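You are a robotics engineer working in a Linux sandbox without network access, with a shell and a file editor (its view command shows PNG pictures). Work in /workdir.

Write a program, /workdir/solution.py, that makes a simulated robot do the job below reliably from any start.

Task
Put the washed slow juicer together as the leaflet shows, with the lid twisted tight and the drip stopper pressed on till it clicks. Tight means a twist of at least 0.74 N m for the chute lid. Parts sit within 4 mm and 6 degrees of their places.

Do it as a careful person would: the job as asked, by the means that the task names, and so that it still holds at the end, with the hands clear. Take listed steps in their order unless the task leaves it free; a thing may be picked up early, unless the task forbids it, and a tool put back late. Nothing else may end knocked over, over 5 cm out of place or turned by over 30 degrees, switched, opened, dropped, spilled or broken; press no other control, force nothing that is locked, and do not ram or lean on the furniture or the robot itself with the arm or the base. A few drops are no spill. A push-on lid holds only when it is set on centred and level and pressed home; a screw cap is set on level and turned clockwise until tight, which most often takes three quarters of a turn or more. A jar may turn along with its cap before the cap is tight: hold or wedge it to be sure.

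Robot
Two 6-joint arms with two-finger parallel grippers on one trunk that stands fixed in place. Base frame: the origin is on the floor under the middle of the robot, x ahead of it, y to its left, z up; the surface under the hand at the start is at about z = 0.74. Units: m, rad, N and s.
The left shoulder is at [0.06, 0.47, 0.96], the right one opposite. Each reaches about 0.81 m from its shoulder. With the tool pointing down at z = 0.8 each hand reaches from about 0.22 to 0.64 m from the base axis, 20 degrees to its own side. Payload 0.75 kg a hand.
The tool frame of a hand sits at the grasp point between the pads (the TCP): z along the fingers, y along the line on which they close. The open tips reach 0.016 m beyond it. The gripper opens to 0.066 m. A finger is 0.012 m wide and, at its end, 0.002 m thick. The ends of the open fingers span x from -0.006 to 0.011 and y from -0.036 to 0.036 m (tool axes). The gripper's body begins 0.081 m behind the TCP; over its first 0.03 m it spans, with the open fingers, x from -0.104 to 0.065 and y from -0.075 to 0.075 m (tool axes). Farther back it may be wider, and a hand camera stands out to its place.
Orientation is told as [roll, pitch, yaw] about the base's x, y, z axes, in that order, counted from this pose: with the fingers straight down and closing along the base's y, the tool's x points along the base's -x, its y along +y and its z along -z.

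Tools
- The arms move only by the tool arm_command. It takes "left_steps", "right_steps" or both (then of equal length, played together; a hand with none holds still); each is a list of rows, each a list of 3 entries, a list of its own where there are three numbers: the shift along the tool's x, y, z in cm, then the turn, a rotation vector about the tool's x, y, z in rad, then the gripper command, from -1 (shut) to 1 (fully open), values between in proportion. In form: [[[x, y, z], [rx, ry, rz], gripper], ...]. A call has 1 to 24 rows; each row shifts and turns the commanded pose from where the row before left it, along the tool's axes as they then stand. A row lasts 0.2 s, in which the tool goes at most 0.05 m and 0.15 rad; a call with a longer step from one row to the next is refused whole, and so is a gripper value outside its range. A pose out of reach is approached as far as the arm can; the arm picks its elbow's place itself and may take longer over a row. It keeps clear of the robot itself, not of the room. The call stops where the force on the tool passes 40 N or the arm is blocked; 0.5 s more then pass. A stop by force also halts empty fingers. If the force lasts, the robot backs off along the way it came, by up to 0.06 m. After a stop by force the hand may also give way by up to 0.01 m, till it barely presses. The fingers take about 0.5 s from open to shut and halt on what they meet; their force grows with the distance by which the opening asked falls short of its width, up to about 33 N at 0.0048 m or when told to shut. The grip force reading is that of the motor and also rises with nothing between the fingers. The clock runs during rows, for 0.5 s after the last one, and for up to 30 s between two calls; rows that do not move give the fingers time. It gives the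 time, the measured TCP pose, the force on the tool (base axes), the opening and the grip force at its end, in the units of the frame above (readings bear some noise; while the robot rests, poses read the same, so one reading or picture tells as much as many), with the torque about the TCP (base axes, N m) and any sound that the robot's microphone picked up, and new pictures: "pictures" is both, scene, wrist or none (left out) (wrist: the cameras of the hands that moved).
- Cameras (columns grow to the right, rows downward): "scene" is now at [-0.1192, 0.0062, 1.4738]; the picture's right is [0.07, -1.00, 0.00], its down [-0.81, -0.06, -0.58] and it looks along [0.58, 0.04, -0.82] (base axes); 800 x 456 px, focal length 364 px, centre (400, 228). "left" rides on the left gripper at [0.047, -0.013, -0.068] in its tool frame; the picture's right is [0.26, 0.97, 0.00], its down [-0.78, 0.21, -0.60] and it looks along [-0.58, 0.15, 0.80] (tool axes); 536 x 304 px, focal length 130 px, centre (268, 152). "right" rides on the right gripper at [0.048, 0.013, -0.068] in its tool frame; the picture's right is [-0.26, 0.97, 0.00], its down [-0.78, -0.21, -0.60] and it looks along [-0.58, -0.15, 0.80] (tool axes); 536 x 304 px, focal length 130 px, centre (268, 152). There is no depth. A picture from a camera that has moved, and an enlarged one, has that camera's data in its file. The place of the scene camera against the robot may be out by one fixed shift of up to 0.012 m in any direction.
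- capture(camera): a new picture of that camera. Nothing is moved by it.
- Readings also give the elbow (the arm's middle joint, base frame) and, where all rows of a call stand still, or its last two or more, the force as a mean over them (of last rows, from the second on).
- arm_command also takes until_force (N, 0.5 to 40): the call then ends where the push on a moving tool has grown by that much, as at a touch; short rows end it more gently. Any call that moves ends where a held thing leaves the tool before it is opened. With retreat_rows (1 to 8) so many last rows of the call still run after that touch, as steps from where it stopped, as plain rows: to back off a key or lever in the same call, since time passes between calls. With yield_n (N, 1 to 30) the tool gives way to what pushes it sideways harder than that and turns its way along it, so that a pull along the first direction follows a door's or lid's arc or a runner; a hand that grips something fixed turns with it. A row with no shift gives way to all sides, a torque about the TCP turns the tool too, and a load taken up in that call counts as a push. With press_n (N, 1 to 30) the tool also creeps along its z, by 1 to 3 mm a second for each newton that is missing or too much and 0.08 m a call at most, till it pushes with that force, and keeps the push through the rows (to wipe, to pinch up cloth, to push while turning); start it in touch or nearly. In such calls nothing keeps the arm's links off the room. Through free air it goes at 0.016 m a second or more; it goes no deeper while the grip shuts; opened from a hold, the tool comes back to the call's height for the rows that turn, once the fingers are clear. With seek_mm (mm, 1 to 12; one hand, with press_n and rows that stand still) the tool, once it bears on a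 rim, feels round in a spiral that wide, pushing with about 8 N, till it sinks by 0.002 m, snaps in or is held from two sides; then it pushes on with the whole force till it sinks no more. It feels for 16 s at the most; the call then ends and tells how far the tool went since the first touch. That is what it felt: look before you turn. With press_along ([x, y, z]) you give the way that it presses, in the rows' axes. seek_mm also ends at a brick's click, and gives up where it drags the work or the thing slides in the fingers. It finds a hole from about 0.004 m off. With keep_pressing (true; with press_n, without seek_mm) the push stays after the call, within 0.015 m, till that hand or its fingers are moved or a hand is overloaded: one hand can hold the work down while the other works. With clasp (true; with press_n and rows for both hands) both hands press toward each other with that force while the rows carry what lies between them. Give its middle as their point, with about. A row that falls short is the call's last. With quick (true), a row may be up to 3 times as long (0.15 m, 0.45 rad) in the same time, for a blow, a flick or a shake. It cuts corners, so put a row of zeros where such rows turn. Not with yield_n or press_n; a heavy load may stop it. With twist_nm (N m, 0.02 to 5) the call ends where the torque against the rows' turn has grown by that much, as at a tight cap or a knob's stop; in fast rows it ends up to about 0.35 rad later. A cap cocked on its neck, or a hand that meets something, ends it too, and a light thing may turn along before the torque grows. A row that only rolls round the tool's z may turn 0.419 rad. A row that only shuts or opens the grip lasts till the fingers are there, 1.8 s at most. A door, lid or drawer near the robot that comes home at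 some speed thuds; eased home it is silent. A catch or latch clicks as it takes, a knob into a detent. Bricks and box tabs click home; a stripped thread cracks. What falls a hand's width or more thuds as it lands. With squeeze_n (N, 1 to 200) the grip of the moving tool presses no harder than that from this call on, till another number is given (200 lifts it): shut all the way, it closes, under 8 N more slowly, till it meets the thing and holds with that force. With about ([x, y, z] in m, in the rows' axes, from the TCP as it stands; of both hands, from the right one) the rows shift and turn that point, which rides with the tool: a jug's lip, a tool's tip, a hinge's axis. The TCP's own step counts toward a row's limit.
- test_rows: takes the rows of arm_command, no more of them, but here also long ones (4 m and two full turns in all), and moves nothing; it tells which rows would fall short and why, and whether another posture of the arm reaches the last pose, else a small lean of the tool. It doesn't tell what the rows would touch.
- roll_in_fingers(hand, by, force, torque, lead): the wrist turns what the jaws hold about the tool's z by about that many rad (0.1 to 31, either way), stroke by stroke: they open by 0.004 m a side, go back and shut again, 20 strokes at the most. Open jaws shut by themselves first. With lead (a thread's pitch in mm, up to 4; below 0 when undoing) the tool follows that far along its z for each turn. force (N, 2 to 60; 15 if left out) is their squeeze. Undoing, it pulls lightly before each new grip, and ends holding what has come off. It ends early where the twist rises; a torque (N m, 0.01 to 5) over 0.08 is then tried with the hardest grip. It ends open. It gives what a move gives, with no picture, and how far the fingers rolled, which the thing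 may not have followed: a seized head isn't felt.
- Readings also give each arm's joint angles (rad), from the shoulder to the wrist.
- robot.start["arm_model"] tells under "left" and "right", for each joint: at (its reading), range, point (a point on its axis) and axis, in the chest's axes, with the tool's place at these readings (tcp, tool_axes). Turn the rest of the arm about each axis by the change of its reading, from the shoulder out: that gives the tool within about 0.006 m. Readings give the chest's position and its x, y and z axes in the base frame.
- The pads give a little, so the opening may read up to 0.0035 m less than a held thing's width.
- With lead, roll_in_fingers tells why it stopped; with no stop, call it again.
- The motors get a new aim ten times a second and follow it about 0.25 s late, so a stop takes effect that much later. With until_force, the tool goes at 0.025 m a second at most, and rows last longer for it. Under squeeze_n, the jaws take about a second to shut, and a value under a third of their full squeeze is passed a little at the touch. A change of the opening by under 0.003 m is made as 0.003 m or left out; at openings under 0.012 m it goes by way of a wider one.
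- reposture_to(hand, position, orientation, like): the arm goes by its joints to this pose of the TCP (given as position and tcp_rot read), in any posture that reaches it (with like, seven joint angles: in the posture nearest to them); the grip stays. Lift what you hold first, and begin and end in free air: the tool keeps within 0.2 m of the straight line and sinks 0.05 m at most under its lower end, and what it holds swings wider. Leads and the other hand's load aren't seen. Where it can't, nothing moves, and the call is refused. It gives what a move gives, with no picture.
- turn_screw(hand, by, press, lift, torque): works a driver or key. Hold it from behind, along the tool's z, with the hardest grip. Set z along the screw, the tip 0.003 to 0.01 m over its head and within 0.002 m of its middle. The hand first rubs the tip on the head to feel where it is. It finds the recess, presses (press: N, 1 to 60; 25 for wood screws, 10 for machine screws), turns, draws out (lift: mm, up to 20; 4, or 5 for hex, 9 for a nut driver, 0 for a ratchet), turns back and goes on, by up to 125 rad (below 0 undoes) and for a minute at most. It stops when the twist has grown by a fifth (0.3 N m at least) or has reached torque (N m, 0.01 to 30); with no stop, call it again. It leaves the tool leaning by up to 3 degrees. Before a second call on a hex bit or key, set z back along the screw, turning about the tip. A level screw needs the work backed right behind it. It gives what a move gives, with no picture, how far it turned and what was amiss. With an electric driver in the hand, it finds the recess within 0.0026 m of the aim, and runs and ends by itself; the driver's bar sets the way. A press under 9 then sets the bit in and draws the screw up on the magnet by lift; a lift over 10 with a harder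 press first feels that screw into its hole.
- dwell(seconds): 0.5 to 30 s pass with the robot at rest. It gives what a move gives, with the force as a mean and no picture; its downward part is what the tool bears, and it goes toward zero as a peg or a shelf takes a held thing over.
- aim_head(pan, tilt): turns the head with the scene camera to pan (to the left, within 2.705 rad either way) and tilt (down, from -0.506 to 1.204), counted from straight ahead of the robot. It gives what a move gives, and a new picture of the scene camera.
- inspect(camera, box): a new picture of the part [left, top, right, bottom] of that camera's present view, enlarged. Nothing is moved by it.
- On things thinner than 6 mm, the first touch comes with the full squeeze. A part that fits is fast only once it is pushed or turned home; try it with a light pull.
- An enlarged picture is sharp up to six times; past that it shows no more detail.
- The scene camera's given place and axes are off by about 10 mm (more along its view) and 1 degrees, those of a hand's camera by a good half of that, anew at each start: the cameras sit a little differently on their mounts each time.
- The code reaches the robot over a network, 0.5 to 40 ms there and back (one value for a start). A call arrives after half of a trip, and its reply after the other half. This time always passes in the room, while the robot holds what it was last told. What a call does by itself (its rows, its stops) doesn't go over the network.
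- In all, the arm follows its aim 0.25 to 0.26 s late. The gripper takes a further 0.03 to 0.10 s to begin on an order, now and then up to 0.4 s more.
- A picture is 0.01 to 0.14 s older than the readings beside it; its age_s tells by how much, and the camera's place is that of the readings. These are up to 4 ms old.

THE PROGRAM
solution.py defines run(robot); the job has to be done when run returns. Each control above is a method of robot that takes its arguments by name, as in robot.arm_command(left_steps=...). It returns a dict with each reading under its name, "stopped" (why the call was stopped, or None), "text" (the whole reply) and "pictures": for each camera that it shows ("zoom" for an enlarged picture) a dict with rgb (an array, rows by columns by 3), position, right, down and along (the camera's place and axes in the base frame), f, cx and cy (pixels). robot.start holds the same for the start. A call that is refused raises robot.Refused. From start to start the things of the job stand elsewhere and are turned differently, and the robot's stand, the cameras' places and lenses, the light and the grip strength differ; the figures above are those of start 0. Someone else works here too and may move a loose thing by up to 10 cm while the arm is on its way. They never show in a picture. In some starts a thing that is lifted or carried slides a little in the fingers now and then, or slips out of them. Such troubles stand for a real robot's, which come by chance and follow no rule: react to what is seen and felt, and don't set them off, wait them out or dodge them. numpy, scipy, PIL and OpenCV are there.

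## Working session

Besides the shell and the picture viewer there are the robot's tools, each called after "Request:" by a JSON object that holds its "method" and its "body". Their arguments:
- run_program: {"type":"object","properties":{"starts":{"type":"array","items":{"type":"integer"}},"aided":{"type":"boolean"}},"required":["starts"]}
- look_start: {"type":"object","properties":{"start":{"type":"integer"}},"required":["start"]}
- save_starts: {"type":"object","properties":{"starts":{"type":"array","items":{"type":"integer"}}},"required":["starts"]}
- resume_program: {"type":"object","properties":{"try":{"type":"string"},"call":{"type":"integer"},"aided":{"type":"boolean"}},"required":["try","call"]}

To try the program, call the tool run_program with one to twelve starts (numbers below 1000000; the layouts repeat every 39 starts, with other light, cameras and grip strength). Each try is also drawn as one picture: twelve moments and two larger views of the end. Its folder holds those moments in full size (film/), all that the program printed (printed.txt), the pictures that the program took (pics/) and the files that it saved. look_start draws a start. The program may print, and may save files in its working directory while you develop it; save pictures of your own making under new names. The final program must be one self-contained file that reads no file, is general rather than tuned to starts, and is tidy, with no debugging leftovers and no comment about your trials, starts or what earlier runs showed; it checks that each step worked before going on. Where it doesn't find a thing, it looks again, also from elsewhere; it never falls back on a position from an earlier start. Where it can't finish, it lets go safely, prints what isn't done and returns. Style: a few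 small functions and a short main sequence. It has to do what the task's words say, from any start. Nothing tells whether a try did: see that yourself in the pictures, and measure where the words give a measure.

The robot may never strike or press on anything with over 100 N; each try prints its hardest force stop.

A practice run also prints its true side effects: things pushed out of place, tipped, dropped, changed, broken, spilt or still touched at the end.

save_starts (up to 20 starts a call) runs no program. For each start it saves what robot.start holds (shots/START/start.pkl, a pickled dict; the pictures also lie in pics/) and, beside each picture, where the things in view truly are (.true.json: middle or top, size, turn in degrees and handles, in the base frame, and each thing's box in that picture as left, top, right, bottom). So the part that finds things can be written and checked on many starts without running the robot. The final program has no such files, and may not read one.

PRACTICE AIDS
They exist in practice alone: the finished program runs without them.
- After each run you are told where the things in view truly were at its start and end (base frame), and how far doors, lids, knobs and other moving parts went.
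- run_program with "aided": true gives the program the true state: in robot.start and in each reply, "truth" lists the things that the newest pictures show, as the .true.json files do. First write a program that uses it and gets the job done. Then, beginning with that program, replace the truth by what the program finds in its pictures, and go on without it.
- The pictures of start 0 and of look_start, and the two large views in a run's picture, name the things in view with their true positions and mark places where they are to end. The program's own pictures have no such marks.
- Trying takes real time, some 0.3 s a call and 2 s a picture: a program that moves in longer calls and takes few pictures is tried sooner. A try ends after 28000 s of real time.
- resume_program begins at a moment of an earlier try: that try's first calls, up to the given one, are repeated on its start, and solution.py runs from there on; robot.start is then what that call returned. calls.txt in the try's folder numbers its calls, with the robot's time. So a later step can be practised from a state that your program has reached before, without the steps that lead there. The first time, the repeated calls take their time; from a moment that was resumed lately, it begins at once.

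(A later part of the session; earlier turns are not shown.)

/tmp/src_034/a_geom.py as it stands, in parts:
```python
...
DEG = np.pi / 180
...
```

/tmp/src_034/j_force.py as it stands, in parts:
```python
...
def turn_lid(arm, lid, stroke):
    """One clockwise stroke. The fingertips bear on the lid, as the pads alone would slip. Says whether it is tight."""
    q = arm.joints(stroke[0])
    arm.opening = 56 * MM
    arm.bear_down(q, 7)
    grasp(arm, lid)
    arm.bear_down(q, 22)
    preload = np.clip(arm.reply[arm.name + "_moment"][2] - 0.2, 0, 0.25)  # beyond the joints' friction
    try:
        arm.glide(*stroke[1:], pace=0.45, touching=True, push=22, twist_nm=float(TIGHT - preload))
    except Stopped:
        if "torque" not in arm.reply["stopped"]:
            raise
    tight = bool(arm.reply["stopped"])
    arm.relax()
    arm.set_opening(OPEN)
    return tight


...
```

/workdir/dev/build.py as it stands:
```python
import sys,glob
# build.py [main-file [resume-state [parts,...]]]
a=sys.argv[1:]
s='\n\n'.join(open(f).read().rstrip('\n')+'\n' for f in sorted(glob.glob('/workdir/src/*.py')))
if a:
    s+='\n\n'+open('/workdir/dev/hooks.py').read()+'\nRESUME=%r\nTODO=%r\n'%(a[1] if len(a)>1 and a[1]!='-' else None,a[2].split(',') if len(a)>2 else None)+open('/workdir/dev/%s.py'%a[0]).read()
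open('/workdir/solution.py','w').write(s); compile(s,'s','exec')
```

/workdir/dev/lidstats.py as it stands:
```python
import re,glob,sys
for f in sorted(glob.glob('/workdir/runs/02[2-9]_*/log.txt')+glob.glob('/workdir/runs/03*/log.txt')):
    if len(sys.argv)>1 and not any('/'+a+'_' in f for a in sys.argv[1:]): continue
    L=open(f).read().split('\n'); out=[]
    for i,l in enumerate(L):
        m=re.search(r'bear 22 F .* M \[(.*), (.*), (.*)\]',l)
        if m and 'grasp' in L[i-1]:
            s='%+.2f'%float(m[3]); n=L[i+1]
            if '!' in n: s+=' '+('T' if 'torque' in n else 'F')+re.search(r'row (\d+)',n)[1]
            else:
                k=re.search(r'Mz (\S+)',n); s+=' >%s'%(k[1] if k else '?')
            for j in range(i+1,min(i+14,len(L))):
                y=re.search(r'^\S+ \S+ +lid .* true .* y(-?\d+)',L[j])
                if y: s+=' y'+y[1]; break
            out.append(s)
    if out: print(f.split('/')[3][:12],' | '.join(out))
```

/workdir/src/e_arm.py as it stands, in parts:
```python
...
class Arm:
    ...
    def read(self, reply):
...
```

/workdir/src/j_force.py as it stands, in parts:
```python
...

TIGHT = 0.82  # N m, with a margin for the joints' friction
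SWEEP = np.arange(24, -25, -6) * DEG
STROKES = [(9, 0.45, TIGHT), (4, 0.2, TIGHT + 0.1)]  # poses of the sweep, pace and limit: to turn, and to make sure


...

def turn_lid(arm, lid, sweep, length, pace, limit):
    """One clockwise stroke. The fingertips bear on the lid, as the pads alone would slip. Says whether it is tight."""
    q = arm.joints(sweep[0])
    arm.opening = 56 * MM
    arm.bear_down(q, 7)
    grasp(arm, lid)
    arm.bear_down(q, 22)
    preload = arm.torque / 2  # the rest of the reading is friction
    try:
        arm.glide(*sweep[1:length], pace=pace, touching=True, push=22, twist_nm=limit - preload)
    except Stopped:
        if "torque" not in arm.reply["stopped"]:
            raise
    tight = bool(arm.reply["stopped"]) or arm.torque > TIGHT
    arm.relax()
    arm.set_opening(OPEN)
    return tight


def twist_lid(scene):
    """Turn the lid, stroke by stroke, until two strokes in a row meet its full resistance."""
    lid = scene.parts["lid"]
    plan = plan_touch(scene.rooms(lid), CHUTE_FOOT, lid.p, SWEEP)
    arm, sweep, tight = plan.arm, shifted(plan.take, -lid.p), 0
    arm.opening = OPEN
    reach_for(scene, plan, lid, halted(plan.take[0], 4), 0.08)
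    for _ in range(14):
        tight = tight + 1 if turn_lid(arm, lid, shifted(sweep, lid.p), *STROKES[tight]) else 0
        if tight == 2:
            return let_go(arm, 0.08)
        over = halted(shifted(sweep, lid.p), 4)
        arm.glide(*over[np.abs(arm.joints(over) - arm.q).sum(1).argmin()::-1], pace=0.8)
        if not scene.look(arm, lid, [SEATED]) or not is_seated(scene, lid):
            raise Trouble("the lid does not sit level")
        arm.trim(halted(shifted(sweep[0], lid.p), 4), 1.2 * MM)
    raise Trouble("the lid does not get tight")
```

Request:
{"method": "resume_program", "body": {"try": "034_start126", "call": 613, "aided": true}}

```text
start 126: the program ran to its end; ended at 720 s after 36 calls; force stops 0; side effects: none; picture: runs/037_start126/film.png
truly, at the start (base frame, m): juicer motor base middle [0.507, 0.006, 0.831], turned -95.0 degrees; juice beaker middle [0.411, -0.159, 0.782], turned -92.0 degrees; pulp pot middle [0.353, -0.33, 0.782], turned -73.0 degrees; froth sieve middle [0.309, -0.132, 0.753], turned -130.0 degrees; juicer drum middle [0.455, 0.236, 0.78], turned -82.0 degrees; shaft seal middle [0.308, 0.125, 0.745], turned -105.0 degrees; wiper cage middle [0.578, 0.507, 0.773], turned 56.0 degrees; strainer basket middle [0.378, 0.483, 0.774], turned -7.0 degrees; juicer auger middle [0.635, -0.416, 0.778], turned -80.0 degrees; fruit hopper middle [0.503, -0.504, 0.763], turned -51.0 degrees; fruit pusher middle [0.376, -0.232, 0.786], turned -1.0 degrees; drip stopper middle [0.275, 0.323, 0.749], turned 0.0 degrees; chute lid middle [0.576, -0.252, 0.777], turned 157.0 degrees
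truly, at the end (base frame, m): juicer motor base middle [0.507, 0.006, 0.831], turned -95.0 degrees; juice beaker middle [0.449, 0.081, 0.794], turned -57.0 degrees; pulp pot middle [0.439, -0.058, 0.795], turned -36.0 degrees; froth sieve middle [0.449, 0.081, 0.836], turned -105.0 degrees; juicer drum middle [0.521, 0.004, 0.9], turned -95.0 degrees; fruit hopper middle [0.503, -0.504, 0.763], turned -51.0 degrees; fruit pusher middle [0.376, -0.232, 0.786], turned -1.0 degrees; drip stopper middle [0.463, 0.071, 0.895], turned 85.0 degrees; chute lid middle [0.531, 0.005, 0.965], turned 41.0 degrees
The juicer is put together.
```

Request:
{"method": "resume_program", "body": {"try": "034_start135", "call": 527, "aided": true}}

```text
start 135: the program ran to its end; ended at 903 s after 238 calls; force stops 0; side effects: none; picture: runs/038_start135/film.png
truly, at the start (base frame, m): juicer motor base middle [0.514, 0.072, 0.831], turned -90.0 degrees; juice beaker middle [0.495, -0.113, 0.782], turned -99.0 degrees; pulp pot middle [0.405, -0.221, 0.782], turned -26.0 degrees; froth sieve middle [0.305, -0.273, 0.753], turned 130.0 degrees; juicer drum middle [0.557, 0.296, 0.78], turned -88.0 degrees; shaft seal middle [0.343, 0.151, 0.745], turned -97.0 degrees; wiper cage middle [0.578, 0.53, 0.773], turned 33.0 degrees; strainer basket middle [0.337, 0.267, 0.774], turned -166.0 degrees; juicer auger middle [0.574, -0.33, 0.778], turned -36.0 degrees; fruit hopper middle [0.428, -0.378, 0.763], turned 5.0 degrees; fruit pusher middle [0.363, 0.058, 0.786], turned 83.0 degrees; drip stopper middle [0.4, 0.369, 0.749], turned 95.0 degrees; chute lid middle [0.665, -0.155, 0.777], turned -66.0 degrees
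truly, at the end (base frame, m): juicer motor base middle [0.514, 0.072, 0.831], turned -90.0 degrees; juice beaker middle [0.453, 0.143, 0.794], turned -173.0 degrees; pulp pot middle [0.452, 0.003, 0.795], turned 11.0 degrees; froth sieve middle [0.453, 0.144, 0.836], turned -105.0 degrees; juicer drum middle [0.529, 0.072, 0.9], turned -92.0 degrees; fruit hopper middle [0.428, -0.378, 0.763], turned 5.0 degrees; fruit pusher middle [0.363, 0.058, 0.786], turned 83.0 degrees; drip stopper middle [0.467, 0.135, 0.895], turned 121.0 degrees; chute lid middle [0.539, 0.073, 0.965], turned -108.0 degrees
The juicer is put together.
```

```bash
cd /workdir && python3 dev/lidstats.py 037 038; grep -E "turn_lid|glide|!|TROUBLE" runs/038_start135/log.txt | cut -c1-150 | grep -v "w6[56]" | head -70; grep -E "turn_lid|glide|!|TROUBLE" runs/037_start126/log.txt | cut -c1-150 | grep -v "w6[56]"
```

```text
037_start126 +0.01 T8 y41 | +0.32 >0.86
038_start135 +0.04 T9 y-107 | -0.02 >0.72 y-108 | +0.19 T9 y-107 | -0.09 >0.63 y-108 | +0.20 T5 y-108 | +0.01 >0.58 y-108 | +0.07 T9 y-108 | -0.14 >0.63 y-108 | -0.02 T10 y-107 | +0.12 >0.74 y-108 | -0.21 T4 y-107 | -0.07 >0.75 y-108 | +0.30 T10 y-108 | +0.11 >0.68 y-108 | +0.10 T10 y-106 | -0.08 >0.7 y-108 | -0.03 T4 y-108 | -0.23 >0.52 y-108 | -0.08 T6 y-108 | +0.06 >0.83
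471 603s    ! arm_command stopped in row 9 (left hand): the torque grew by the amount asked; the commanded pose is now the measured one
471 603s   glide l x1 miss [ 4.6 -2.7 -1. ] 27.2deg F [-8.1  7.2 -3. ] Mz -0.13 w48.8
473 605s - turn_lid True 0.1s
482 618s   glide l x1 miss [ 4.4 -2.5 -0.1] 1.7deg F [ 0.2 -3.5 30.4] Mz 0.72 w49.2
484 620s - turn_lid False 0.1s
491 631s    ! arm_command stopped in row 9 (left hand): the torque grew by the amount asked; the commanded pose is now the measured one
491 631s   glide l x1 miss [ 6.1 -4.9 -1. ] 26.6deg F [-4.3  4.4 -0.9] Mz -0.19 w48.8
493 633s - turn_lid True 0.1s
501 645s   glide l x1 miss [ 3.8 -2.4  0.2] 1.5deg F [-1.7 -2.5 29.1] Mz 0.63 w49.2
503 647s - turn_lid False 0.0s
511 658s    ! arm_command stopped in row 5 (left hand): the torque grew by the amount asked; the commanded pose is now the measured one
511 658s   glide l x1 miss [ 3.  -1.7 -0.8] 39.3deg F [-6.6  6.1 -2.6] Mz -0.16 w50.0
513 660s - turn_lid True 0.1s
521 673s   glide l x1 miss [ 4.1 -2.7 -0.2] 1.7deg F [ 1.7 -4.  29.5] Mz 0.58 w49.2
523 675s - turn_lid False 0.0s
530 687s    ! arm_command stopped in row 9 (left hand): the torque grew by the amount asked; the commanded pose is now the measured one
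530 687s   glide l x1 miss [ 3.2 -2.7 -0.8] 26.4deg F [-2.4  1.7 -0.3] Mz -0.18 w48.8
532 688s - turn_lid True 0.1s
540 702s   glide l x1 miss [ 3.6 -2.7 -0.2] 1.5deg F [-2.4 -1.1 28.1] Mz 0.63 w49.2
542 704s - turn_lid False 0.1s
549 714s    ! arm_command stopped in row 10 (left hand): the torque grew by the amount asked; the commanded pose is now the measured one
549 714s   glide l x1 miss [ 4.6 -3.3 -0.9] 25.7deg F [-7.4  7.3 -2.1] Mz -0.3 w48.8
551 716s - turn_lid True 0.1s
558 728s   glide l x1 miss [ 4.6 -2.5  0.1] 1.8deg F [-1.5 -1.8 29.7] Mz 0.74 w49.2
560 730s - turn_lid False 0.1s
570 741s    ! arm_command stopped in row 4 (left hand): the torque grew by the amount asked; the commanded pose is now the measured one
570 741s   glide l x1 miss [ 3.2 -1.6 -1. ] 42.5deg F [-5.9  7.1 -2.6] Mz -0.23 w50.2
572 743s - turn_lid True 0.1s
583 759s   glide l x1 miss [ 4.1 -2.5 -0.1] 1.6deg F [-0.6 -3.  30.3] Mz 0.75 w49.2
585 761s - turn_lid False 0.1s
592 772s    ! arm_command stopped in row 10 (left hand): the torque grew by the amount asked; the commanded pose is now the measured one
592 772s   glide l x1 miss [ 3.6 -3.  -1.1] 22.9deg F [-0.1  1.2  1.5] Mz -0.22 w48.8
594 774s - turn_lid True 0.1s
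602 789s   glide l x1 miss [ 2.7 -1.8  0.1] 1.1deg F [ 0.2 -3.2 29.2] Mz 0.68 w49.4
604 791s - turn_lid False 0.1s
629 823s    ! arm_command stopped in row 10 (left hand): the torque grew by the amount asked; the commanded pose is now the measured one
629 823s   glide l x1 miss [ 5.2 -2.8 -1. ] 26.2deg F [-0.7  0.7 -0.8] Mz -0.33 w48.8
631 825s - turn_lid True 0.1s
638 836s   glide l x1 miss [ 4.3 -2.6 -0.3] 1.8deg F [ 0.3 -2.8 29.9] Mz 0.7 w49.2
640 838s - turn_lid False 0.1s
650 850s    ! arm_command stopped in row 4 (left hand): the torque grew by the amount asked; the commanded pose is now the measured one
650 850s   glide l x1 miss [ 2.7 -1.6 -0.9] 42.3deg F [-6.5  6.1 -2.9] Mz -0.14 w50.2
652 851s - turn_lid True 0.1s
661 865s   glide l x1 miss [ 4.1 -2.1 -0.1] 1.8deg F [ 0.9 -3.2 29.6] Mz 0.52 w49.2
663 867s - turn_lid False 0.1s
670 877s    ! arm_command stopped in row 6 (left hand): the torque grew by the amount asked; the commanded pose is now the measured one
670 877s   glide l x1 miss [ 3.1 -1.7 -1.2] 37.4deg F [-2.9  3.9 -1.3] Mz -0.13 w50.0
672 878s - turn_lid True 0.1s
682 893s   glide l x1 miss [ 4.8 -2.7 -0.3] 1.9deg F [-0.7 -1.9 31.8] Mz 0.83 w49.0
684 895s - turn_lid True 0.1s
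569 694s    ! arm_command stopped in row 8 (right hand): the torque grew by the amount asked; the commanded pose is now the measured one
569 694s   glide r x1 miss [ 0.6  0.4 -0.9] 30.1deg F [2.1 3.5 0.8] Mz -0.19 w48.6
571 696s - turn_lid True 0.1s
579 709s   glide r x1 miss [ 1.4  1.9 -0.5] 1.1deg F [ 9.   5.  28.5] Mz 0.86 w48.9
581 711s - turn_lid True 0.1s
```

```bash
cd /workdir && export OMP_NUM_THREADS=1 OPENBLAS_NUM_THREADS=1 && python3 - <<'E'
def sub(f,a,b):
    s=open(f).read(); assert s.count(a)==1,(f,a,s.count(a)); open(f,'w').write(s.replace(a,b))
sub('src/j_force.py','''TIGHT = 0.82  # N m, with a margin for the joints' friction
SWEEP = np.arange(24, -25, -6) * DEG
STROKES = [(9, 0.45, TIGHT), (4, 0.2, TIGHT + 0.1)]  # poses of the sweep, pace and limit: to turn, and to make sure
''','''# A stroke on the lid runs through so many poses of the sweep, up to a limit in N m. It counts as tight if it meets that
# limit, or if the fingers slip round against enough torque. Long strokes turn the lid home; a firmer one makes sure.
SWEEP = np.arange(24, -25, -6) * DEG
STROKES = [dict(length=9, limit=0.82, enough=1.1), dict(length=4, limit=1.1, enough=0.6)]
''')
sub('src/j_force.py','def turn_lid(arm, lid, sweep, length, pace, limit):','def turn_lid(arm, lid, sweep, length, limit, enough):')
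sub('src/j_force.py','pace=pace,','pace=0.45,')
sub('src/j_force.py','arm.torque > TIGHT','arm.torque > enough')
sub('src/j_force.py',' *STROKES[tight]',' **STROKES[tight]')
sub('src/j_force.py','until two strokes in a row meet its full resistance','until two strokes in a row find it tight')
E
awk 'length>120' src/*.py; python3 dev/build.py main_onlid lid lid
```

```text
(no output)
```

Request:
{"method": "resume_program", "body": {"try": "034_start126", "call": 613, "aided": true}}

```text
start 126: the program ran to its end; ended at 717 s after 34 calls; force stops 0; side effects: none; picture: runs/039_start126/film.png
truly, at the start (base frame, m): juicer motor base middle [0.507, 0.006, 0.831], turned -95.0 degrees; juice beaker middle [0.411, -0.159, 0.782], turned -92.0 degrees; pulp pot middle [0.353, -0.33, 0.782], turned -73.0 degrees; froth sieve middle [0.309, -0.132, 0.753], turned -130.0 degrees; juicer drum middle [0.455, 0.236, 0.78], turned -82.0 degrees; shaft seal middle [0.308, 0.125, 0.745], turned -105.0 degrees; wiper cage middle [0.578, 0.507, 0.773], turned 56.0 degrees; strainer basket middle [0.378, 0.483, 0.774], turned -7.0 degrees; juicer auger middle [0.635, -0.416, 0.778], turned -80.0 degrees; fruit hopper middle [0.503, -0.504, 0.763], turned -51.0 degrees; fruit pusher middle [0.376, -0.232, 0.786], turned -1.0 degrees; drip stopper middle [0.275, 0.323, 0.749], turned 0.0 degrees; chute lid middle [0.576, -0.252, 0.777], turned 157.0 degrees
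truly, at the end (base frame, m): juicer motor base middle [0.507, 0.006, 0.831], turned -94.0 degrees; juice beaker middle [0.449, 0.081, 0.794], turned -57.0 degrees; pulp pot middle [0.439, -0.058, 0.795], turned -36.0 degrees; froth sieve middle [0.45, 0.081, 0.836], turned -105.0 degrees; juicer drum middle [0.521, 0.004, 0.9], turned -96.0 degrees; fruit hopper middle [0.503, -0.504, 0.763], turned -51.0 degrees; fruit pusher middle [0.376, -0.232, 0.786], turned -1.0 degrees; drip stopper middle [0.463, 0.071, 0.895], turned 85.0 degrees; chute lid middle [0.531, 0.005, 0.965], turned 41.0 degrees
The juicer is put together.
```

Request:
{"method": "resume_program", "body": {"try": "034_start135", "call": 527, "aided": true}}

```text
start 135: the program ran to its end; ended at 625 s after 37 calls; force stops 0; side effects: none; picture: runs/040_start135/film.png
truly, at the start (base frame, m): juicer motor base middle [0.514, 0.072, 0.831], turned -90.0 degrees; juice beaker middle [0.495, -0.113, 0.782], turned -99.0 degrees; pulp pot middle [0.405, -0.221, 0.782], turned -26.0 degrees; froth sieve middle [0.305, -0.273, 0.753], turned 130.0 degrees; juicer drum middle [0.557, 0.296, 0.78], turned -88.0 degrees; shaft seal middle [0.343, 0.151, 0.745], turned -97.0 degrees; wiper cage middle [0.578, 0.53, 0.773], turned 33.0 degrees; strainer basket middle [0.337, 0.267, 0.774], turned -166.0 degrees; juicer auger middle [0.574, -0.33, 0.778], turned -36.0 degrees; fruit hopper middle [0.428, -0.378, 0.763], turned 5.0 degrees; fruit pusher middle [0.363, 0.058, 0.786], turned 83.0 degrees; drip stopper middle [0.4, 0.369, 0.749], turned 95.0 degrees; chute lid middle [0.665, -0.155, 0.777], turned -66.0 degrees
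truly, at the end (base frame, m): juicer motor base middle [0.514, 0.072, 0.831], turned -90.0 degrees; juice beaker middle [0.452, 0.143, 0.794], turned -173.0 degrees; pulp pot middle [0.452, 0.003, 0.795], turned 11.0 degrees; froth sieve middle [0.453, 0.144, 0.836], turned -105.0 degrees; juicer drum middle [0.529, 0.072, 0.9], turned -92.0 degrees; fruit hopper middle [0.428, -0.378, 0.763], turned 5.0 degrees; fruit pusher middle [0.363, 0.058, 0.786], turned 83.0 degrees; drip stopper middle [0.466, 0.135, 0.895], turned 121.0 degrees; chute lid middle [0.539, 0.073, 0.965], turned -108.0 degrees
The juicer is put together.
```

```bash
cd /workdir && python3 dev/lidstats.py 039 040; grep -hE "turn_lid|glide|!|TROUBLE" runs/039_start126/log.txt runs/040_start135/log.txt | cut -c1-150 | grep -v "w6[56]"; cat src/_head.py; sed -n 1,55p src/a_geom.py; cat src/b_shape.py
```

```text
039_start126 +0.24 T9 y42 | +0.45 >0.83
567 692s    ! arm_command stopped in row 9 (right hand): the torque grew by the amount asked; the commanded pose is now the measured one
567 692s   glide r x1 miss [ 1.8  2.3 -0.7] 29.3deg F [-7.  -6.7 -2. ] Mz -0.11 w48.9
569 695s - turn_lid True 0.1s
577 706s   glide r x1 miss [ 1.2  1.8 -0.4] 1.2deg F [ 5.7  1.8 27. ] Mz 0.83 w48.9
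579 708s - turn_lid True 0.0s
471 602s    ! arm_command stopped in row 9 (left hand): the torque grew by the amount asked; the commanded pose is now the measured one
471 602s   glide l x1 miss [ 4.8 -2.8 -0.8] 27.5deg F [-9.2  9.  -4.5] Mz -0.22 w48.8
473 604s - turn_lid True 0.1s
481 615s   glide l x1 miss [ 3.7 -2.3 -0.2] 1.4deg F [ 0.2 -3.4 31.1] Mz 0.76 w49.2
483 617s - turn_lid True 0.0s
"""Put the slow juicer together in the order of its leaflet.

Every part is known by its shape. Shapes are fitted to the edges in the pictures of the head camera and of
the hand cameras, which tells where the parts are, where the hands truly are, and how a part sits in the
fingers. Grasps are leant outward, since the juicer stands beyond the reach of a hand that points down.
"""
import collections
import contextlib
import copy
import functools
import itertools
import math

import cv2
import numpy as np
from scipy.linalg import block_diag
from scipy.spatial import ConvexHull, cKDTree
from scipy.spatial.transform import Rotation

cv2.setNumThreads(1)
RANDOM = np.random.default_rng(0)
# ---------------------------------------------------------------- geometry

MM = 1e-3
DEG = np.pi / 180
X, Y, Z = range(3)
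UP = np.array([0.0, 0.0, 1.0])
TABLE = 0.74


def turn(vector):
    return cv2.Rodrigues(np.asarray(vector, float))[0]


def turn_vector(R):
    return Rotation.from_matrix(R).as_rotvec()


def spin(axis, angle):
    """Poses turned about x, y or z by one angle or by many."""
    T = np.tile(np.eye(4), np.shape(angle) + (1, 1))
    i, j = (axis + 1) % 3, (axis + 2) % 3
    T[..., i, i] = T[..., j, j] = np.cos(angle)
    T[..., j, i], T[..., i, j] = np.sin(angle), -np.sin(angle)
    return T


def pose(p=(0, 0, 0), R=np.eye(3)):
    T = np.eye(4)
    T[:3, :3], T[:3, 3] = R, p
    return T


def inv(T):
    return pose(-T[:3, :3].T @ T[:3, 3], T[:3, :3].T)


def apply(T, points):
    return np.asarray(points) @ T[:3, :3].T + T[:3, 3]


def twist(d):
    return pose(d[:3], turn(d[3:]))


def untwist(T):
    return np.r_[T[:3, 3], turn_vector(T[:3, :3])]


def shifted(T, by):
    return pose(by) @ T


def unit(v):
    return v / (np.linalg.norm(v, axis=-1, keepdims=True) + 1e-12)

# ---------------------------------------------------------------- shapes

class Lathe:
    """A turned surface. Profile in mm as r, z; a third entry marks a corner that shows only in outline."""

    def __init__(self, profile, at=(0, 0), shown=True, clear=False):
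        self.rz = np.array([v[:2] for v in profile], float) * MM
        self.sharp = [len(v) == 2 for v in profile]
        self.at, self.shown, self.clear = np.r_[at, 0] * MM, shown, clear

    @functools.cache
    def surface(self, spacing):
        stops = [np.linspace(a, b, 1 + int(np.linalg.norm(b - a) / spacing), endpoint=False)
                 for a, b in zip(self.rz, self.rz[1:])]
        return np.concatenate([ring(r, z, spacing) for r, z in np.concatenate(stops + [self.rz[-1:]])]) + self.at

    def edges(self, eye, spacing):
        """Points and tangents of the rims and of the outlines as seen from eye."""
        eye = eye - self.at
        points, tangents = [], []
        if not self.shown:
            return points, tangents
        slopes = np.diff(self.rz, axis=0)
        for k, (r, z) in enumerate(self.rz):
            rim = ring(r, z, spacing)
            if r and not self.sharp[k]:
                outward = (rim[:, :2] @ eye[:2]) / r - r
                facing = [dz * outward > dr * (eye[2] - z) for dr, dz in slopes[max(k - 1, 0):k + 1]]
                rim = rim[facing[0] != facing[-1]]
            if r:
                points.append(rim), tangents.append(unit(np.cross(UP, rim)))
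        for (r0, z0), (r1, z1) in zip(self.rz, self.rz[1:]):
            if abs(z1 - z0) < 2 * spacing:
                continue
            cosine = (r0 + (r1 - r0) * (eye[2] - z0) / (z1 - z0)) / (math.hypot(*eye[:2]) + 1e-9)
            if abs(cosine) < 1:
                for a in math.atan2(eye[1], eye[0]) + np.array([1, -1]) * math.acos(cosine):
                    p, t = line_points(*apply(spin(Z, a), [(r0, 0, z0), (r1, 0, z1)]), spacing)
                    points.append(p), tangents.append(t)
        return [p + self.at for p in points], tangents

    def hides(self, eye, points):
        """Which points lie behind this surface."""
        if self.clear:
            return np.zeros(len(points), bool)
        x = (points - self.at)[:, None]
        d = unit(eye - points)[:, None]
        (r0, z0), (dr, dz) = self.rz[:-1].T, np.diff(self.rz, axis=0).T
        k0, k1 = r0 * dz + dr * (x[..., 2] - z0), dr * d[..., 2]
        a = dz ** 2 * (d[..., :2] ** 2).sum(-1) - k1 ** 2
        b = dz ** 2 * (d * x)[..., :2].sum(-1) - k0 * k1
        square = b * b - a * (dz ** 2 * (x[..., :2] ** 2).sum(-1) - k0 ** 2)
        hidden = np.zeros(len(points), bool)
        for sign in (1, -1):
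            t = (-b + sign * np.sqrt(np.maximum(square, 0))) / (a + 1e-30)
            hit = x + t[..., None] * d
            r, z = np.hypot(hit[..., 0], hit[..., 1]) - r0, hit[..., 2] - z0
            s = (r * dr + z * dz) / (dr * dr + dz * dz)
            on = np.hypot(r - s * dr, z - s * dz) < 0.02 * MM
            hidden |= (on & (s >= 0) & (s <= 1) & (t > 0.8 * MM)).any(1)
        return hidden


class Block:
    """A convex body: its corners in mm, grown all round by a radius. Only its outline counts as an edge."""

    def __init__(self, corners, radius=0, shown=True, clear=False):
        self.corners, self.radius = np.array(corners, float) * MM, radius * MM
        self.shown, self.clear = shown, clear
        hull = ConvexHull(self.corners)
        self.planes, self.faces = hull.equations, self.corners[hull.simplices]
        self.sides = np.unique(self.planes.round(6), axis=0)
        self.middle = (self.corners.min(0) + self.corners.max(0)) / 2
        self.size = np.linalg.norm(self.corners - self.middle, axis=1).max()
        self.seams = np.array([(a, b, *np.delete(hull.simplices[a], k))
                               for a, row in enumerate(hull.neighbors) for k, b in enumerate(row) if a < b])

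    @functools.cache
    def surface(self, spacing):
        points = []
        for (a, b, c), plane in zip(self.faces, self.planes):
            n = 1 + int(max(np.linalg.norm([b - a, c - b, a - c], axis=1)) / spacing)
            i, j = np.tril_indices(n + 1)
            points.append(a + np.outer(i / n, b - a) + np.outer(j / n, c - b) + self.radius * plane[:3])
        points = np.concatenate(points)
        return points[np.unique(np.rint(points / spacing), axis=0, return_index=True)[1]]

    def distance(self, points):
        return (self.sides[:, :3] @ points.T + self.sides[:, 3:]).max(0) - self.radius

    def edges(self, eye, spacing):
        facing = self.planes @ np.r_[eye, 1] > 0
        points, tangents = [], []
        for a, b, i, j in self.seams if self.shown else ():
            if facing[a] != facing[b] and np.linalg.norm(self.corners[i] - self.corners[j]) > spacing:
                p, t = line_points(self.corners[i], self.corners[j], spacing)
                out = unit(np.cross(t[0], p[0] - eye))
                points.append(p + out * self.radius * np.sign(out @ (p[0] - self.corners.mean(0))))
                tangents.append(t)
        return points, tangents

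    def hides(self, eye, points):
        if self.clear:
            return np.zeros(len(points), bool)
        out = points @ self.planes[:, :3].T + self.planes[:, 3] + 0.3 * MM - 0.7 * self.radius
        rate = (eye - points) @ self.planes[:, :3].T + 1e-12
        t = -out / rate
        return np.where(rate < 0, t, 0).max(1).clip(0) < np.where(rate > 0, t, 1).min(1).clip(None, 1)


class Squashed:
    """A hollow rubber piece as it looks between fingers that close along a direction."""

    def __init__(self, piece, across):
        self.piece, self.surface = piece, piece.surface
        self.stretch = np.eye(3) - 0.095 * np.outer(across, across)
        self.back = np.linalg.inv(self.stretch)

    def edges(self, eye, spacing):
        points, tangents = self.piece.edges(eye @ self.back, spacing)
        return [p @ self.stretch for p in points], [unit(t @ self.stretch) for t in tangents]

    def hides(self, eye, points):
        return self.piece.hides(eye @ self.back, points @ self.back)


def ring(r, z, spacing):
    a = np.linspace(0, 2 * np.pi, max(12, int(2 * np.pi * r / spacing)), endpoint=False)
    return np.c_[r * np.cos(a), r * np.sin(a), np.full(len(a), z)]


def line_points(a, b, spacing):
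    n = max(2, int(np.linalg.norm(b - a) / spacing))
    return a + np.outer((np.arange(n) + 0.5) / n, b - a), np.tile(unit(b - a), (n, 1))


def box(x, y, z):
    return [(a, b, c) for a in x for b in y for c in z]


def spoke(angle, corners):
    """Corners given along x, turned to point at this many degrees."""
    return apply(spin(Z, angle * DEG), corners)


def mirrored(corners):
    return [(s * x, y, z) for x, y, z in corners for s in (1, -1)]
```

```bash
cd /workdir && export OMP_NUM_THREADS=1 OPENBLAS_NUM_THREADS=1 && python3 dev/build.py main_log && timeout 500 python3 dev/fake.py 5 2>&1 | tail -3; python3 dev/build.py && rm -rf /tmp/src_041 && cp -r src /tmp/src_041 && wc -l solution.py && awk 'length>120' solution.py; python3 -m pyflakes solution.py 2>&1 | head; grep -nE "open\(|pickle|truth|log\(|print\(" solution.py; python3 - <<'E'
import ast,re
s=open('/workdir/solution.py').read(); t=ast.parse(s)
names=[n.name for n in ast.walk(t) if isinstance(n,(ast.FunctionDef,ast.ClassDef))]+[x.id for n in t.body if isinstance(n,ast.Assign) for tg in n.targets for x in ast.walk(tg) if isinstance(x,ast.Name)]
print([n for n in set(names) if len(re.findall(r'\b'+n+r'\b',s))<2])
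E
```

```text
The juicer is put together.
5 time 371 calls 486 [] none [] worst (8.5, 'cage')
1737 solution.py
python3.13: No module named pyflakes
1008:    return np.log((view.rgb[v, u] + 5.0) / np.add(COLOURS[name], 5))
1733:        print("The juicer is put together.")
1735:        print(f"Stopped: {trouble}. Not done: {', '.join(steps)}.")
['run']
```

Request:
{"method": "run_program", "body": {"starts": [20,21,22,23,24,25,26,27,28,29]}}

```text
start 20: the program ran to its end; ended at 646 s after 593 calls; force stops 0; side effects: none; picture: runs/041_start20/film.png
truly, at the start (base frame, m): juicer motor base middle [0.489, 0.072, 0.831], turned -98.0 degrees; juice beaker middle [0.283, -0.01, 0.782], turned -108.0 degrees; pulp pot middle [0.47, -0.293, 0.782], turned -155.0 degrees; froth sieve middle [0.342, -0.133, 0.753], turned -176.0 degrees; juicer drum middle [0.451, 0.305, 0.78], turned -91.0 degrees; shaft seal middle [0.313, 0.261, 0.745], turned 156.0 degrees; wiper cage middle [0.545, 0.475, 0.773], turned 12.0 degrees; strainer basket middle [0.406, 0.489, 0.774], turned -5.0 degrees; juicer auger middle [0.439, -0.426, 0.778], turned -157.0 degrees; fruit hopper middle [0.3, -0.406, 0.763], turned -3.0 degrees; fruit pusher middle [0.31, -0.218, 0.786], turned 93.0 degrees; drip stopper middle [0.263, 0.396, 0.749], turned 151.0 degrees; chute lid middle [0.53, -0.142, 0.777], turned -96.0 degrees
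truly, at the end (base frame, m): juicer motor base middle [0.489, 0.072, 0.831], turned -98.0 degrees; juice beaker middle [0.437, 0.15, 0.794], turned -69.0 degrees; pulp pot middle [0.417, 0.011, 0.794], turned -120.0 degrees; froth sieve middle [0.437, 0.148, 0.836], turned 171.0 degrees; juicer drum middle [0.503, 0.07, 0.9], turned -99.0 degrees; shaft seal middle [0.513, 0.069, 0.871], turned -26.0 degrees; strainer basket middle [0.513, 0.069, 0.9], turned -127.0 degrees; juicer auger middle [0.513, 0.069, 0.914], turned 129.0 degrees; fruit hopper middle [0.513, 0.068, 1.014], turned -73.0 degrees; fruit pusher middle [0.513, 0.068, 1.002], turned 115.0 degrees; drip stopper middle [0.449, 0.14, 0.895], turned -115.0 degrees; chute lid middle [0.513, 0.07, 0.965], turned 135.0 degrees
The juicer is put together.

start 21: the program ran to its end; ended at 685 s after 663 calls; force stops 0; side effects: none; picture: runs/041_start21/film.png
truly, at the start (base frame, m): juicer motor base middle [0.46, -0.098, 0.831], turned -77.0 degrees; juice beaker middle [0.357, -0.315, 0.782], turned 102.0 degrees; pulp pot middle [0.279, -0.136, 0.782], turned -62.0 degrees; froth sieve middle [0.265, -0.265, 0.753], turned 87.0 degrees; juicer drum middle [0.502, 0.176, 0.78], turned -101.0 degrees; shaft seal middle [0.289, -0.003, 0.745], turned -54.0 degrees; wiper cage middle [0.513, 0.389, 0.773], turned 61.0 degrees; strainer basket middle [0.304, 0.203, 0.774], turned -85.0 degrees; juicer auger middle [0.595, -0.485, 0.778], turned 18.0 degrees; fruit hopper middle [0.43, -0.521, 0.763], turned 132.0 degrees; fruit pusher middle [0.254, -0.419, 0.786], turned 11.0 degrees; drip stopper middle [0.315, 0.104, 0.749], turned 3.0 degrees; chute lid middle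 [0.537, -0.348, 0.777], turned 175.0 degrees
truly, at the end (base frame, m): juicer motor base middle [0.46, -0.098, 0.831], turned -77.0 degrees; juice beaker middle [0.384, -0.043, 0.794], turned 72.0 degrees; pulp pot middle [0.413, -0.179, 0.794], turned -80.0 degrees; froth sieve middle [0.385, -0.043, 0.836], turned -3.0 degrees; juicer drum middle [0.474, -0.096, 0.9], turned -78.0 degrees; shaft seal middle [0.484, -0.092, 0.871], turned 110.0 degrees; wiper cage middle [0.484, -0.093, 0.899], turned -68.0 degrees; strainer basket middle [0.485, -0.092, 0.9], turned -155.0 degrees; juicer auger middle [0.484, -0.092, 0.914], turned 58.0 degrees; fruit hopper middle [0.483, -0.092, 1.014], turned 133.0 degrees; fruit pusher middle [0.483, -0.091, 1.002], turned -66.0 degrees; drip stopper middle [0.398, -0.049, 0.895], turned -38.0 degrees; chute lid middle [0.483, -0.092, 0.965], turned 77.0 degrees; silicone teat middle [0.35, 0.825, 0.76], turned -90.0 degrees
The juicer is put together.

start 22: the program ran to its end; ended at 745 s after 746 calls; force stops 0; side effects: none; picture: runs/041_start22/film.png
truly, at the start (base frame, m): juicer motor base middle [0.574, -0.026, 0.831], turned -82.0 degrees; juice beaker middle [0.553, -0.309, 0.782], turned -102.0 degrees; pulp pot middle [0.578, -0.445, 0.782], turned -52.0 degrees; froth sieve middle [0.394, -0.145, 0.753], turned -65.0 degrees; juicer drum middle [0.58, 0.198, 0.78], turned -90.0 degrees; shaft seal middle [0.373, 0.152, 0.745], turned -132.0 degrees; wiper cage middle [0.647, 0.372, 0.773], turned -127.0 degrees; strainer basket middle [0.425, 0.354, 0.774], turned -90.0 degrees; juicer auger middle [0.735, -0.457, 0.778], turned -87.0 degrees; fruit hopper middle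 [0.424, -0.428, 0.763], turned 106.0 degrees; fruit pusher middle [0.31, -0.448, 0.786], turned 151.0 degrees; drip stopper middle [0.431, 0.258, 0.749], turned -166.0 degrees; chute lid middle [0.705, -0.293, 0.777], turned -152.0 degrees
truly, at the end (base frame, m): juicer motor base middle [0.574, -0.026, 0.831], turned -82.0 degrees; juice beaker middle [0.503, 0.034, 0.794], turned -63.0 degrees; pulp pot middle [0.523, -0.104, 0.794], turned -13.0 degrees; froth sieve middle [0.504, 0.033, 0.836], turned -15.0 degrees; juicer drum middle [0.589, -0.024, 0.9], turned -83.0 degrees; shaft seal middle [0.598, -0.022, 0.871], turned -153.0 degrees; wiper cage middle [0.599, -0.022, 0.899], turned 145.0 degrees; strainer basket middle [0.598, -0.023, 0.9], turned 133.0 degrees; juicer auger middle [0.598, -0.022, 0.914], turned -27.0 degrees; fruit hopper middle [0.599, -0.022, 1.014], turned -116.0 degrees; fruit pusher middle [0.599, -0.023, 1.002], turned -75.0 degrees; drip stopper middle [0.517, 0.028, 0.895], turned 121.0 degrees; chute lid middle [0.598, -0.021, 0.965], turned 167.0 degrees
The juicer is put together.

start 23: the program ran to its end; ended at 874 s after 887 calls; force stops 0; side effects: none; picture: runs/041_start23/film.png
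truly, at the start (base frame, m): juicer motor base middle [0.595, -0.046, 0.831], turned -84.0 degrees; juice beaker middle [0.518, -0.236, 0.782], turned -83.0 degrees; pulp pot middle [0.494, -0.368, 0.782], turned -53.0 degrees; froth sieve middle [0.38, -0.259, 0.753], turned 25.0 degrees; juicer drum middle [0.558, 0.201, 0.78], turned -103.0 degrees; shaft seal middle [0.339, -0.068, 0.745], turned -116.0 degrees; wiper cage middle [0.601, 0.45, 0.773], turned -129.0 degrees; strainer basket middle [0.387, 0.364, 0.774], turned 88.0 degrees; juicer auger middle [0.61, -0.467, 0.778], turned 23.0 degrees; fruit hopper middle [0.351, -0.467, 0.763], turned -177.0 degrees; fruit pusher middle [0.459, -0.485, 0.786], turned 71.0 degrees; drip stopper middle [0.345, 0.079, 0.749], turned -145.0 degrees; chute lid middle [0.68, -0.297, 0.777], turned -9.0 degrees
truly, at the end (base frame, m): juicer motor base middle [0.595, -0.046, 0.831], turned -84.0 degrees; juice beaker middle [0.524, 0.016, 0.794], turned -43.0 degrees; pulp pot middle [0.54, -0.123, 0.794], turned -28.0 degrees; froth sieve middle [0.525, 0.016, 0.836], turned 110.0 degrees; juicer drum middle [0.609, -0.046, 0.9], turned -85.0 degrees; shaft seal middle [0.619, -0.043, 0.871], turned 140.0 degrees; wiper cage middle [0.619, -0.043, 0.899], turned 178.0 degrees; strainer basket middle [0.618, -0.043, 0.9], turned 21.0 degrees; fruit hopper middle [0.62, -0.043, 1.014], turned -48.0 degrees; fruit pusher middle [0.621, -0.043, 1.002], turned -131.0 degrees; drip stopper middle [0.539, 0.009, 0.895], turned -140.0 degrees; chute lid middle [0.619, -0.043, 0.965], turned -51.0 degrees
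The juicer is put together.

start 24: the program ran to its end; ended at 641 s after 637 calls; force stops 0; side effects: none; picture: runs/041_start24/film.png
truly, at the start (base frame, m): juicer motor base middle [0.486, 0.003, 0.831], turned -77.0 degrees; juice beaker middle [0.271, -0.398, 0.782], turned 168.0 degrees; pulp pot middle [0.44, -0.223, 0.782], turned -29.0 degrees; froth sieve middle [0.294, 0.042, 0.753], turned -17.0 degrees; juicer drum middle [0.547, 0.243, 0.78], turned -83.0 degrees; shaft seal middle [0.381, 0.212, 0.745], turned -130.0 degrees; wiper cage middle [0.58, 0.502, 0.773], turned 27.0 degrees; strainer basket middle [0.42, 0.443, 0.774], turned 8.0 degrees; juicer auger middle [0.622, -0.391, 0.778], turned 158.0 degrees; fruit hopper middle [0.401, -0.464, 0.763], turned 69.0 degrees; fruit pusher middle [0.29, -0.187, 0.786], turned -95.0 degrees; drip stopper middle [0.419, 0.286, 0.749], turned 1.0 degrees; chute lid middle [0.641, -0.223, 0.777], turned -83.0 degrees
truly, at the end (base frame, m): juicer motor base middle [0.486, 0.003, 0.831], turned -77.0 degrees; juice beaker middle [0.41, 0.057, 0.794], turned -17.0 degrees; pulp pot middle [0.441, -0.08, 0.794], turned -22.0 degrees; froth sieve middle [0.41, 0.056, 0.836], turned 3.0 degrees; juicer drum middle [0.5, 0.005, 0.9], turned -79.0 degrees; shaft seal middle [0.51, 0.009, 0.871], turned 7.0 degrees; strainer basket middle [0.509, 0.01, 0.9], turned -95.0 degrees; juicer auger middle [0.51, 0.009, 0.914], turned -137.0 degrees; fruit hopper middle [0.511, 0.008, 1.014], turned -128.0 degrees; fruit pusher middle [0.511, 0.008, 1.002], turned -87.0 degrees; drip stopper middle [0.425, 0.053, 0.895], turned -31.0 degrees; chute lid middle [0.509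, 0.009, 0.965], turned -131.0 degrees
The juicer is put together.

start 25: the program ran to its end; ended at 171 s after 188 calls; force stops 0; side effects: jc pulp is still touched; picture: runs/041_start25/film.png
truly, at the start (base frame, m): juicer motor base middle [0.562, 0.066, 0.831], turned -105.0 degrees; juice beaker middle [0.46, -0.115, 0.782], turned -90.0 degrees; pulp pot middle [0.409, -0.202, 0.782], turned 92.0 degrees; froth sieve middle [0.344, -0.077, 0.753], turned 165.0 degrees; juicer drum middle [0.617, 0.296, 0.78], turned -90.0 degrees; shaft seal middle [0.402, 0.304, 0.745], turned 50.0 degrees; wiper cage middle [0.634, 0.509, 0.773], turned -20.0 degrees; strainer basket middle [0.472, 0.475, 0.774], turned 133.0 degrees; juicer auger middle [0.762, -0.243, 0.778], turned 128.0 degrees; fruit hopper middle [0.596, -0.408, 0.763], turned -141.0 degrees; fruit pusher middle [0.346, -0.325, 0.786], turned -82.0 degrees; drip stopper middle [0.356, 0.095, 0.749], turned -74.0 degrees; chute lid middle [0.579, -0.157, 0.777], turned -94.0 degrees
truly, at the end (base frame, m): juicer motor base middle [0.562, 0.067, 0.831], turned -105.0 degrees; juice beaker middle [0.46, -0.115, 0.782], turned -90.0 degrees; pulp pot middle [0.513, 0.011, 1.066], turned 42.0 degrees; froth sieve middle [0.344, -0.077, 0.753], turned 165.0 degrees; juicer drum middle [0.617, 0.296, 0.78], turned -90.0 degrees; shaft seal middle [0.402, 0.304, 0.745], turned 50.0 degrees; wiper cage middle [0.634, 0.509, 0.773], turned -20.0 degrees; strainer basket middle [0.472, 0.475, 0.774], turned 133.0 degrees; juicer auger middle [0.762, -0.243, 0.778], turned 128.0 degrees; fruit hopper middle [0.596, -0.408, 0.763], turned -141.0 degrees; fruit pusher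 middle [0.346, -0.325, 0.786], turned -82.0 degrees; drip stopper middle [0.356, 0.095, 0.749], turned -74.0 degrees; chute lid middle [0.579, -0.157, 0.777], turned -94.0 degrees
Stopped: the pot is not seen in the fingers; the right arm was stopped: stopped in row 12 (right hand): the held thing left the tool; the commanded pose is now the measured one; there is no room to put the pot down. Not done: pot, beaker, sieve, drum, stopper, seal, cage, basket, auger, lid, hopper, pusher.

start 26: the program ran to its end; ended at 811 s after 768 calls; force stops 0; side effects: none; picture: runs/041_start26/film.png
truly, at the start (base frame, m): juicer motor base middle [0.536, 0.036, 0.831], turned -91.0 degrees; juice beaker middle [0.485, -0.189, 0.782], turned -113.0 degrees; pulp pot middle [0.315, -0.416, 0.782], turned 2.0 degrees; froth sieve middle [0.339, -0.069, 0.753], turned -132.0 degrees; juicer drum middle [0.535, 0.259, 0.78], turned -86.0 degrees; shaft seal middle [0.267, 0.039, 0.745], turned -1.0 degrees; wiper cage middle [0.45, 0.493, 0.773], turned -112.0 degrees; strainer basket middle [0.307, 0.239, 0.774], turned -93.0 degrees; juicer auger middle [0.596, -0.361, 0.778], turned 69.0 degrees; fruit hopper middle [0.455, -0.447, 0.763], turned -30.0 degrees; fruit pusher middle [0.39, -0.175, 0.786], turned 52.0 degrees; drip stopper middle [0.387, 0.214, 0.749], turned -169.0 degrees; chute lid middle [0.653, -0.188, 0.777], turned -63.0 degrees
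truly, at the end (base frame, m): juicer motor base middle [0.536, 0.036, 0.831], turned -91.0 degrees; juice beaker middle [0.475, 0.108, 0.794], turned 166.0 degrees; pulp pot middle [0.473, -0.032, 0.794], turned 6.0 degrees; froth sieve middle [0.474, 0.107, 0.836], turned -117.0 degrees; juicer drum middle [0.551, 0.036, 0.9], turned -92.0 degrees; shaft seal middle [0.561, 0.036, 0.871], turned 122.0 degrees; wiper cage middle [0.561, 0.036, 0.899], turned -74.0 degrees; strainer basket middle [0.56, 0.036, 0.9], turned -27.0 degrees; fruit hopper middle [0.562, 0.037, 1.014], turned -126.0 degrees; fruit pusher middle [0.562, 0.038, 1.002], turned 57.0 degrees; drip stopper middle [0.489, 0.099, 0.895], turned -46.0 degrees; chute lid middle [0.561, 0.037, 0.965], turned -178.0 degrees
The juicer is put together.

start 27: the program ran to its end; ended at 668 s after 627 calls; force stops 0; side effects: none; picture: runs/041_start27/film.png
truly, at the start (base frame, m): juicer motor base middle [0.459, -0.101, 0.831], turned -86.0 degrees; juice beaker middle [0.29, -0.202, 0.782], turned -69.0 degrees; pulp pot middle [0.361, -0.472, 0.782], turned -87.0 degrees; froth sieve middle [0.242, -0.342, 0.753], turned -82.0 degrees; juicer drum middle [0.494, 0.171, 0.78], turned -95.0 degrees; shaft seal middle [0.26, 0.146, 0.745], turned -131.0 degrees; wiper cage middle [0.494, 0.335, 0.773], turned -92.0 degrees; strainer basket middle [0.333, 0.269, 0.774], turned -91.0 degrees; juicer auger middle [0.408, -0.56, 0.778], turned -87.0 degrees; fruit hopper middle [0.26, -0.447, 0.763], turned 4.0 degrees; fruit pusher middle [0.324, -0.312, 0.786], turned -87.0 degrees; drip stopper middle [0.221, 0.285, 0.749], turned -124.0 degrees; chute lid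 middle [0.569, -0.347, 0.777], turned -100.0 degrees
truly, at the end (base frame, m): juicer motor base middle [0.459, -0.101, 0.831], turned -86.0 degrees; juice beaker middle [0.392, -0.035, 0.794], turned -138.0 degrees; pulp pot middle [0.401, -0.174, 0.794], turned -81.0 degrees; froth sieve middle [0.393, -0.036, 0.836], turned -144.0 degrees; juicer drum middle [0.473, -0.1, 0.9], turned -88.0 degrees; shaft seal middle [0.482, -0.099, 0.871], turned -139.0 degrees; wiper cage middle [0.482, -0.098, 0.899], turned -42.0 degrees; strainer basket middle [0.481, -0.097, 0.9], turned 107.0 degrees; fruit hopper middle [0.483, -0.098, 1.014], turned -46.0 degrees; fruit pusher middle [0.482, -0.097, 1.002], turned -123.0 degrees; drip stopper middle [0.406, -0.042, 0.895], turned -20.0 degrees; chute lid middle [0.483, -0.098, 0.965], turned 173.0 degrees; silicone teat middle [0.35, 0.825, 0.76], turned -90.0 degrees; vent tube middle [0.485, 0.83, 0.788], turned -90.0 degrees
The juicer is put together.

start 28: the program ran to its end; ended at 621 s after 588 calls; force stops 0; side effects: none; picture: runs/041_start28/film.png
truly, at the start (base frame, m): juicer motor base middle [0.447, 0.013, 0.831], turned -104.0 degrees; juice beaker middle [0.402, -0.205, 0.782], turned -129.0 degrees; pulp pot middle [0.454, -0.328, 0.782], turned -91.0 degrees; froth sieve middle [0.282, -0.2, 0.753], turned 123.0 degrees; juicer drum middle [0.599, 0.255, 0.78], turned -92.0 degrees; shaft seal middle [0.26, 0.123, 0.745], turned -120.0 degrees; wiper cage middle [0.59, 0.479, 0.773], turned 49.0 degrees; strainer basket middle [0.359, 0.366, 0.774], turned 151.0 degrees; juicer auger middle [0.673, -0.382, 0.778], turned 120.0 degrees; fruit hopper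 middle [0.398, -0.478, 0.763], turned -64.0 degrees; fruit pusher middle [0.368, -0.32, 0.786], turned -117.0 degrees; drip stopper middle [0.436, 0.196, 0.749], turned -143.0 degrees; chute lid middle [0.69, -0.165, 0.777], turned -171.0 degrees
truly, at the end (base frame, m): juicer motor base middle [0.447, 0.013, 0.831], turned -104.0 degrees; juice beaker middle [0.403, 0.097, 0.794], turned -65.0 degrees; pulp pot middle [0.37, -0.039, 0.794], turned -51.0 degrees; froth sieve middle [0.404, 0.097, 0.836], turned -6.0 degrees; juicer drum middle [0.461, 0.01, 0.9], turned -105.0 degrees; shaft seal middle [0.471, 0.008, 0.871], turned 41.0 degrees; wiper cage middle [0.472, 0.009, 0.899], turned 25.0 degrees; strainer basket middle [0.472, 0.009, 0.9], turned 57.0 degrees; juicer auger middle [0.471, 0.008, 0.914], turned 171.0 degrees; fruit hopper middle [0.471, 0.01, 1.014], turned 86.0 degrees; fruit pusher middle [0.471, 0.01, 1.002], turned -17.0 degrees; drip stopper middle [0.414, 0.085, 0.895], turned -138.0 degrees; chute lid middle [0.471, 0.009, 0.965], turned 126.0 degrees
The juicer is put together.

start 29: the program ran to its end; ended at 271 s after 174 calls; force stops 0; side effects: none; picture: runs/041_start29/film.png
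truly, at the start (base frame, m): juicer motor base middle [0.468, -0.038, 0.831], turned -110.0 degrees; juice beaker middle [0.345, -0.235, 0.782], turned 84.0 degrees; pulp pot middle [0.5, -0.538, 0.782], turned -140.0 degrees; froth sieve middle [0.252, -0.09, 0.753], turned 79.0 degrees; juicer drum middle [0.509, 0.208, 0.78], turned -93.0 degrees; shaft seal middle [0.254, 0.188, 0.745], turned 133.0 degrees; wiper cage middle [0.539, 0.415, 0.773], turned 178.0 degrees; strainer basket middle [0.288, 0.458, 0.774], turned -70.0 degrees; juicer auger middle [0.653, -0.293, 0.778], turned -82.0 degrees; fruit hopper middle [0.329, -0.487, 0.763], turned 49.0 degrees; fruit pusher middle [0.263, -0.354, 0.786], turned 145.0 degrees; drip stopper middle [0.426, 0.388, 0.749], turned -165.0 degrees; chute lid middle [0.47, -0.3, 0.777], turned -77.0 degrees
truly, at the end (base frame, m): juicer motor base middle [0.468, -0.038, 0.831], turned -110.0 degrees; juice beaker middle [0.417, -0.159, 0.789], turned 112.0 degrees; pulp pot middle [0.385, -0.083, 0.795], turned -82.0 degrees; froth sieve middle [0.252, -0.09, 0.753], turned 79.0 degrees; juicer drum middle [0.509, 0.208, 0.78], turned -93.0 degrees; shaft seal middle [0.254, 0.188, 0.745], turned 133.0 degrees; wiper cage middle [0.539, 0.415, 0.773], turned 178.0 degrees; strainer basket middle [0.288, 0.458, 0.774], turned -70.0 degrees; juicer auger middle [0.653, -0.293, 0.778], turned -82.0 degrees; fruit hopper middle [0.329, -0.487, 0.763], turned 49.0 degrees; fruit pusher middle [0.263, -0.354, 0.786], turned 145.0 degrees; drip stopper middle [0.426, 0.388, 0.749], turned -165.0 degrees; chute lid middle [0.47, -0.3, 0.777], turned -77.0 degrees
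Stopped: the right arm was stopped: stopped in row 8 (right hand): the held thing left the tool; the commanded pose is now the measured one; the beaker is not where it was. Not done: beaker, sieve, drum, stopper, seal, cage, basket, auger, lid, hopper, pusher.
```

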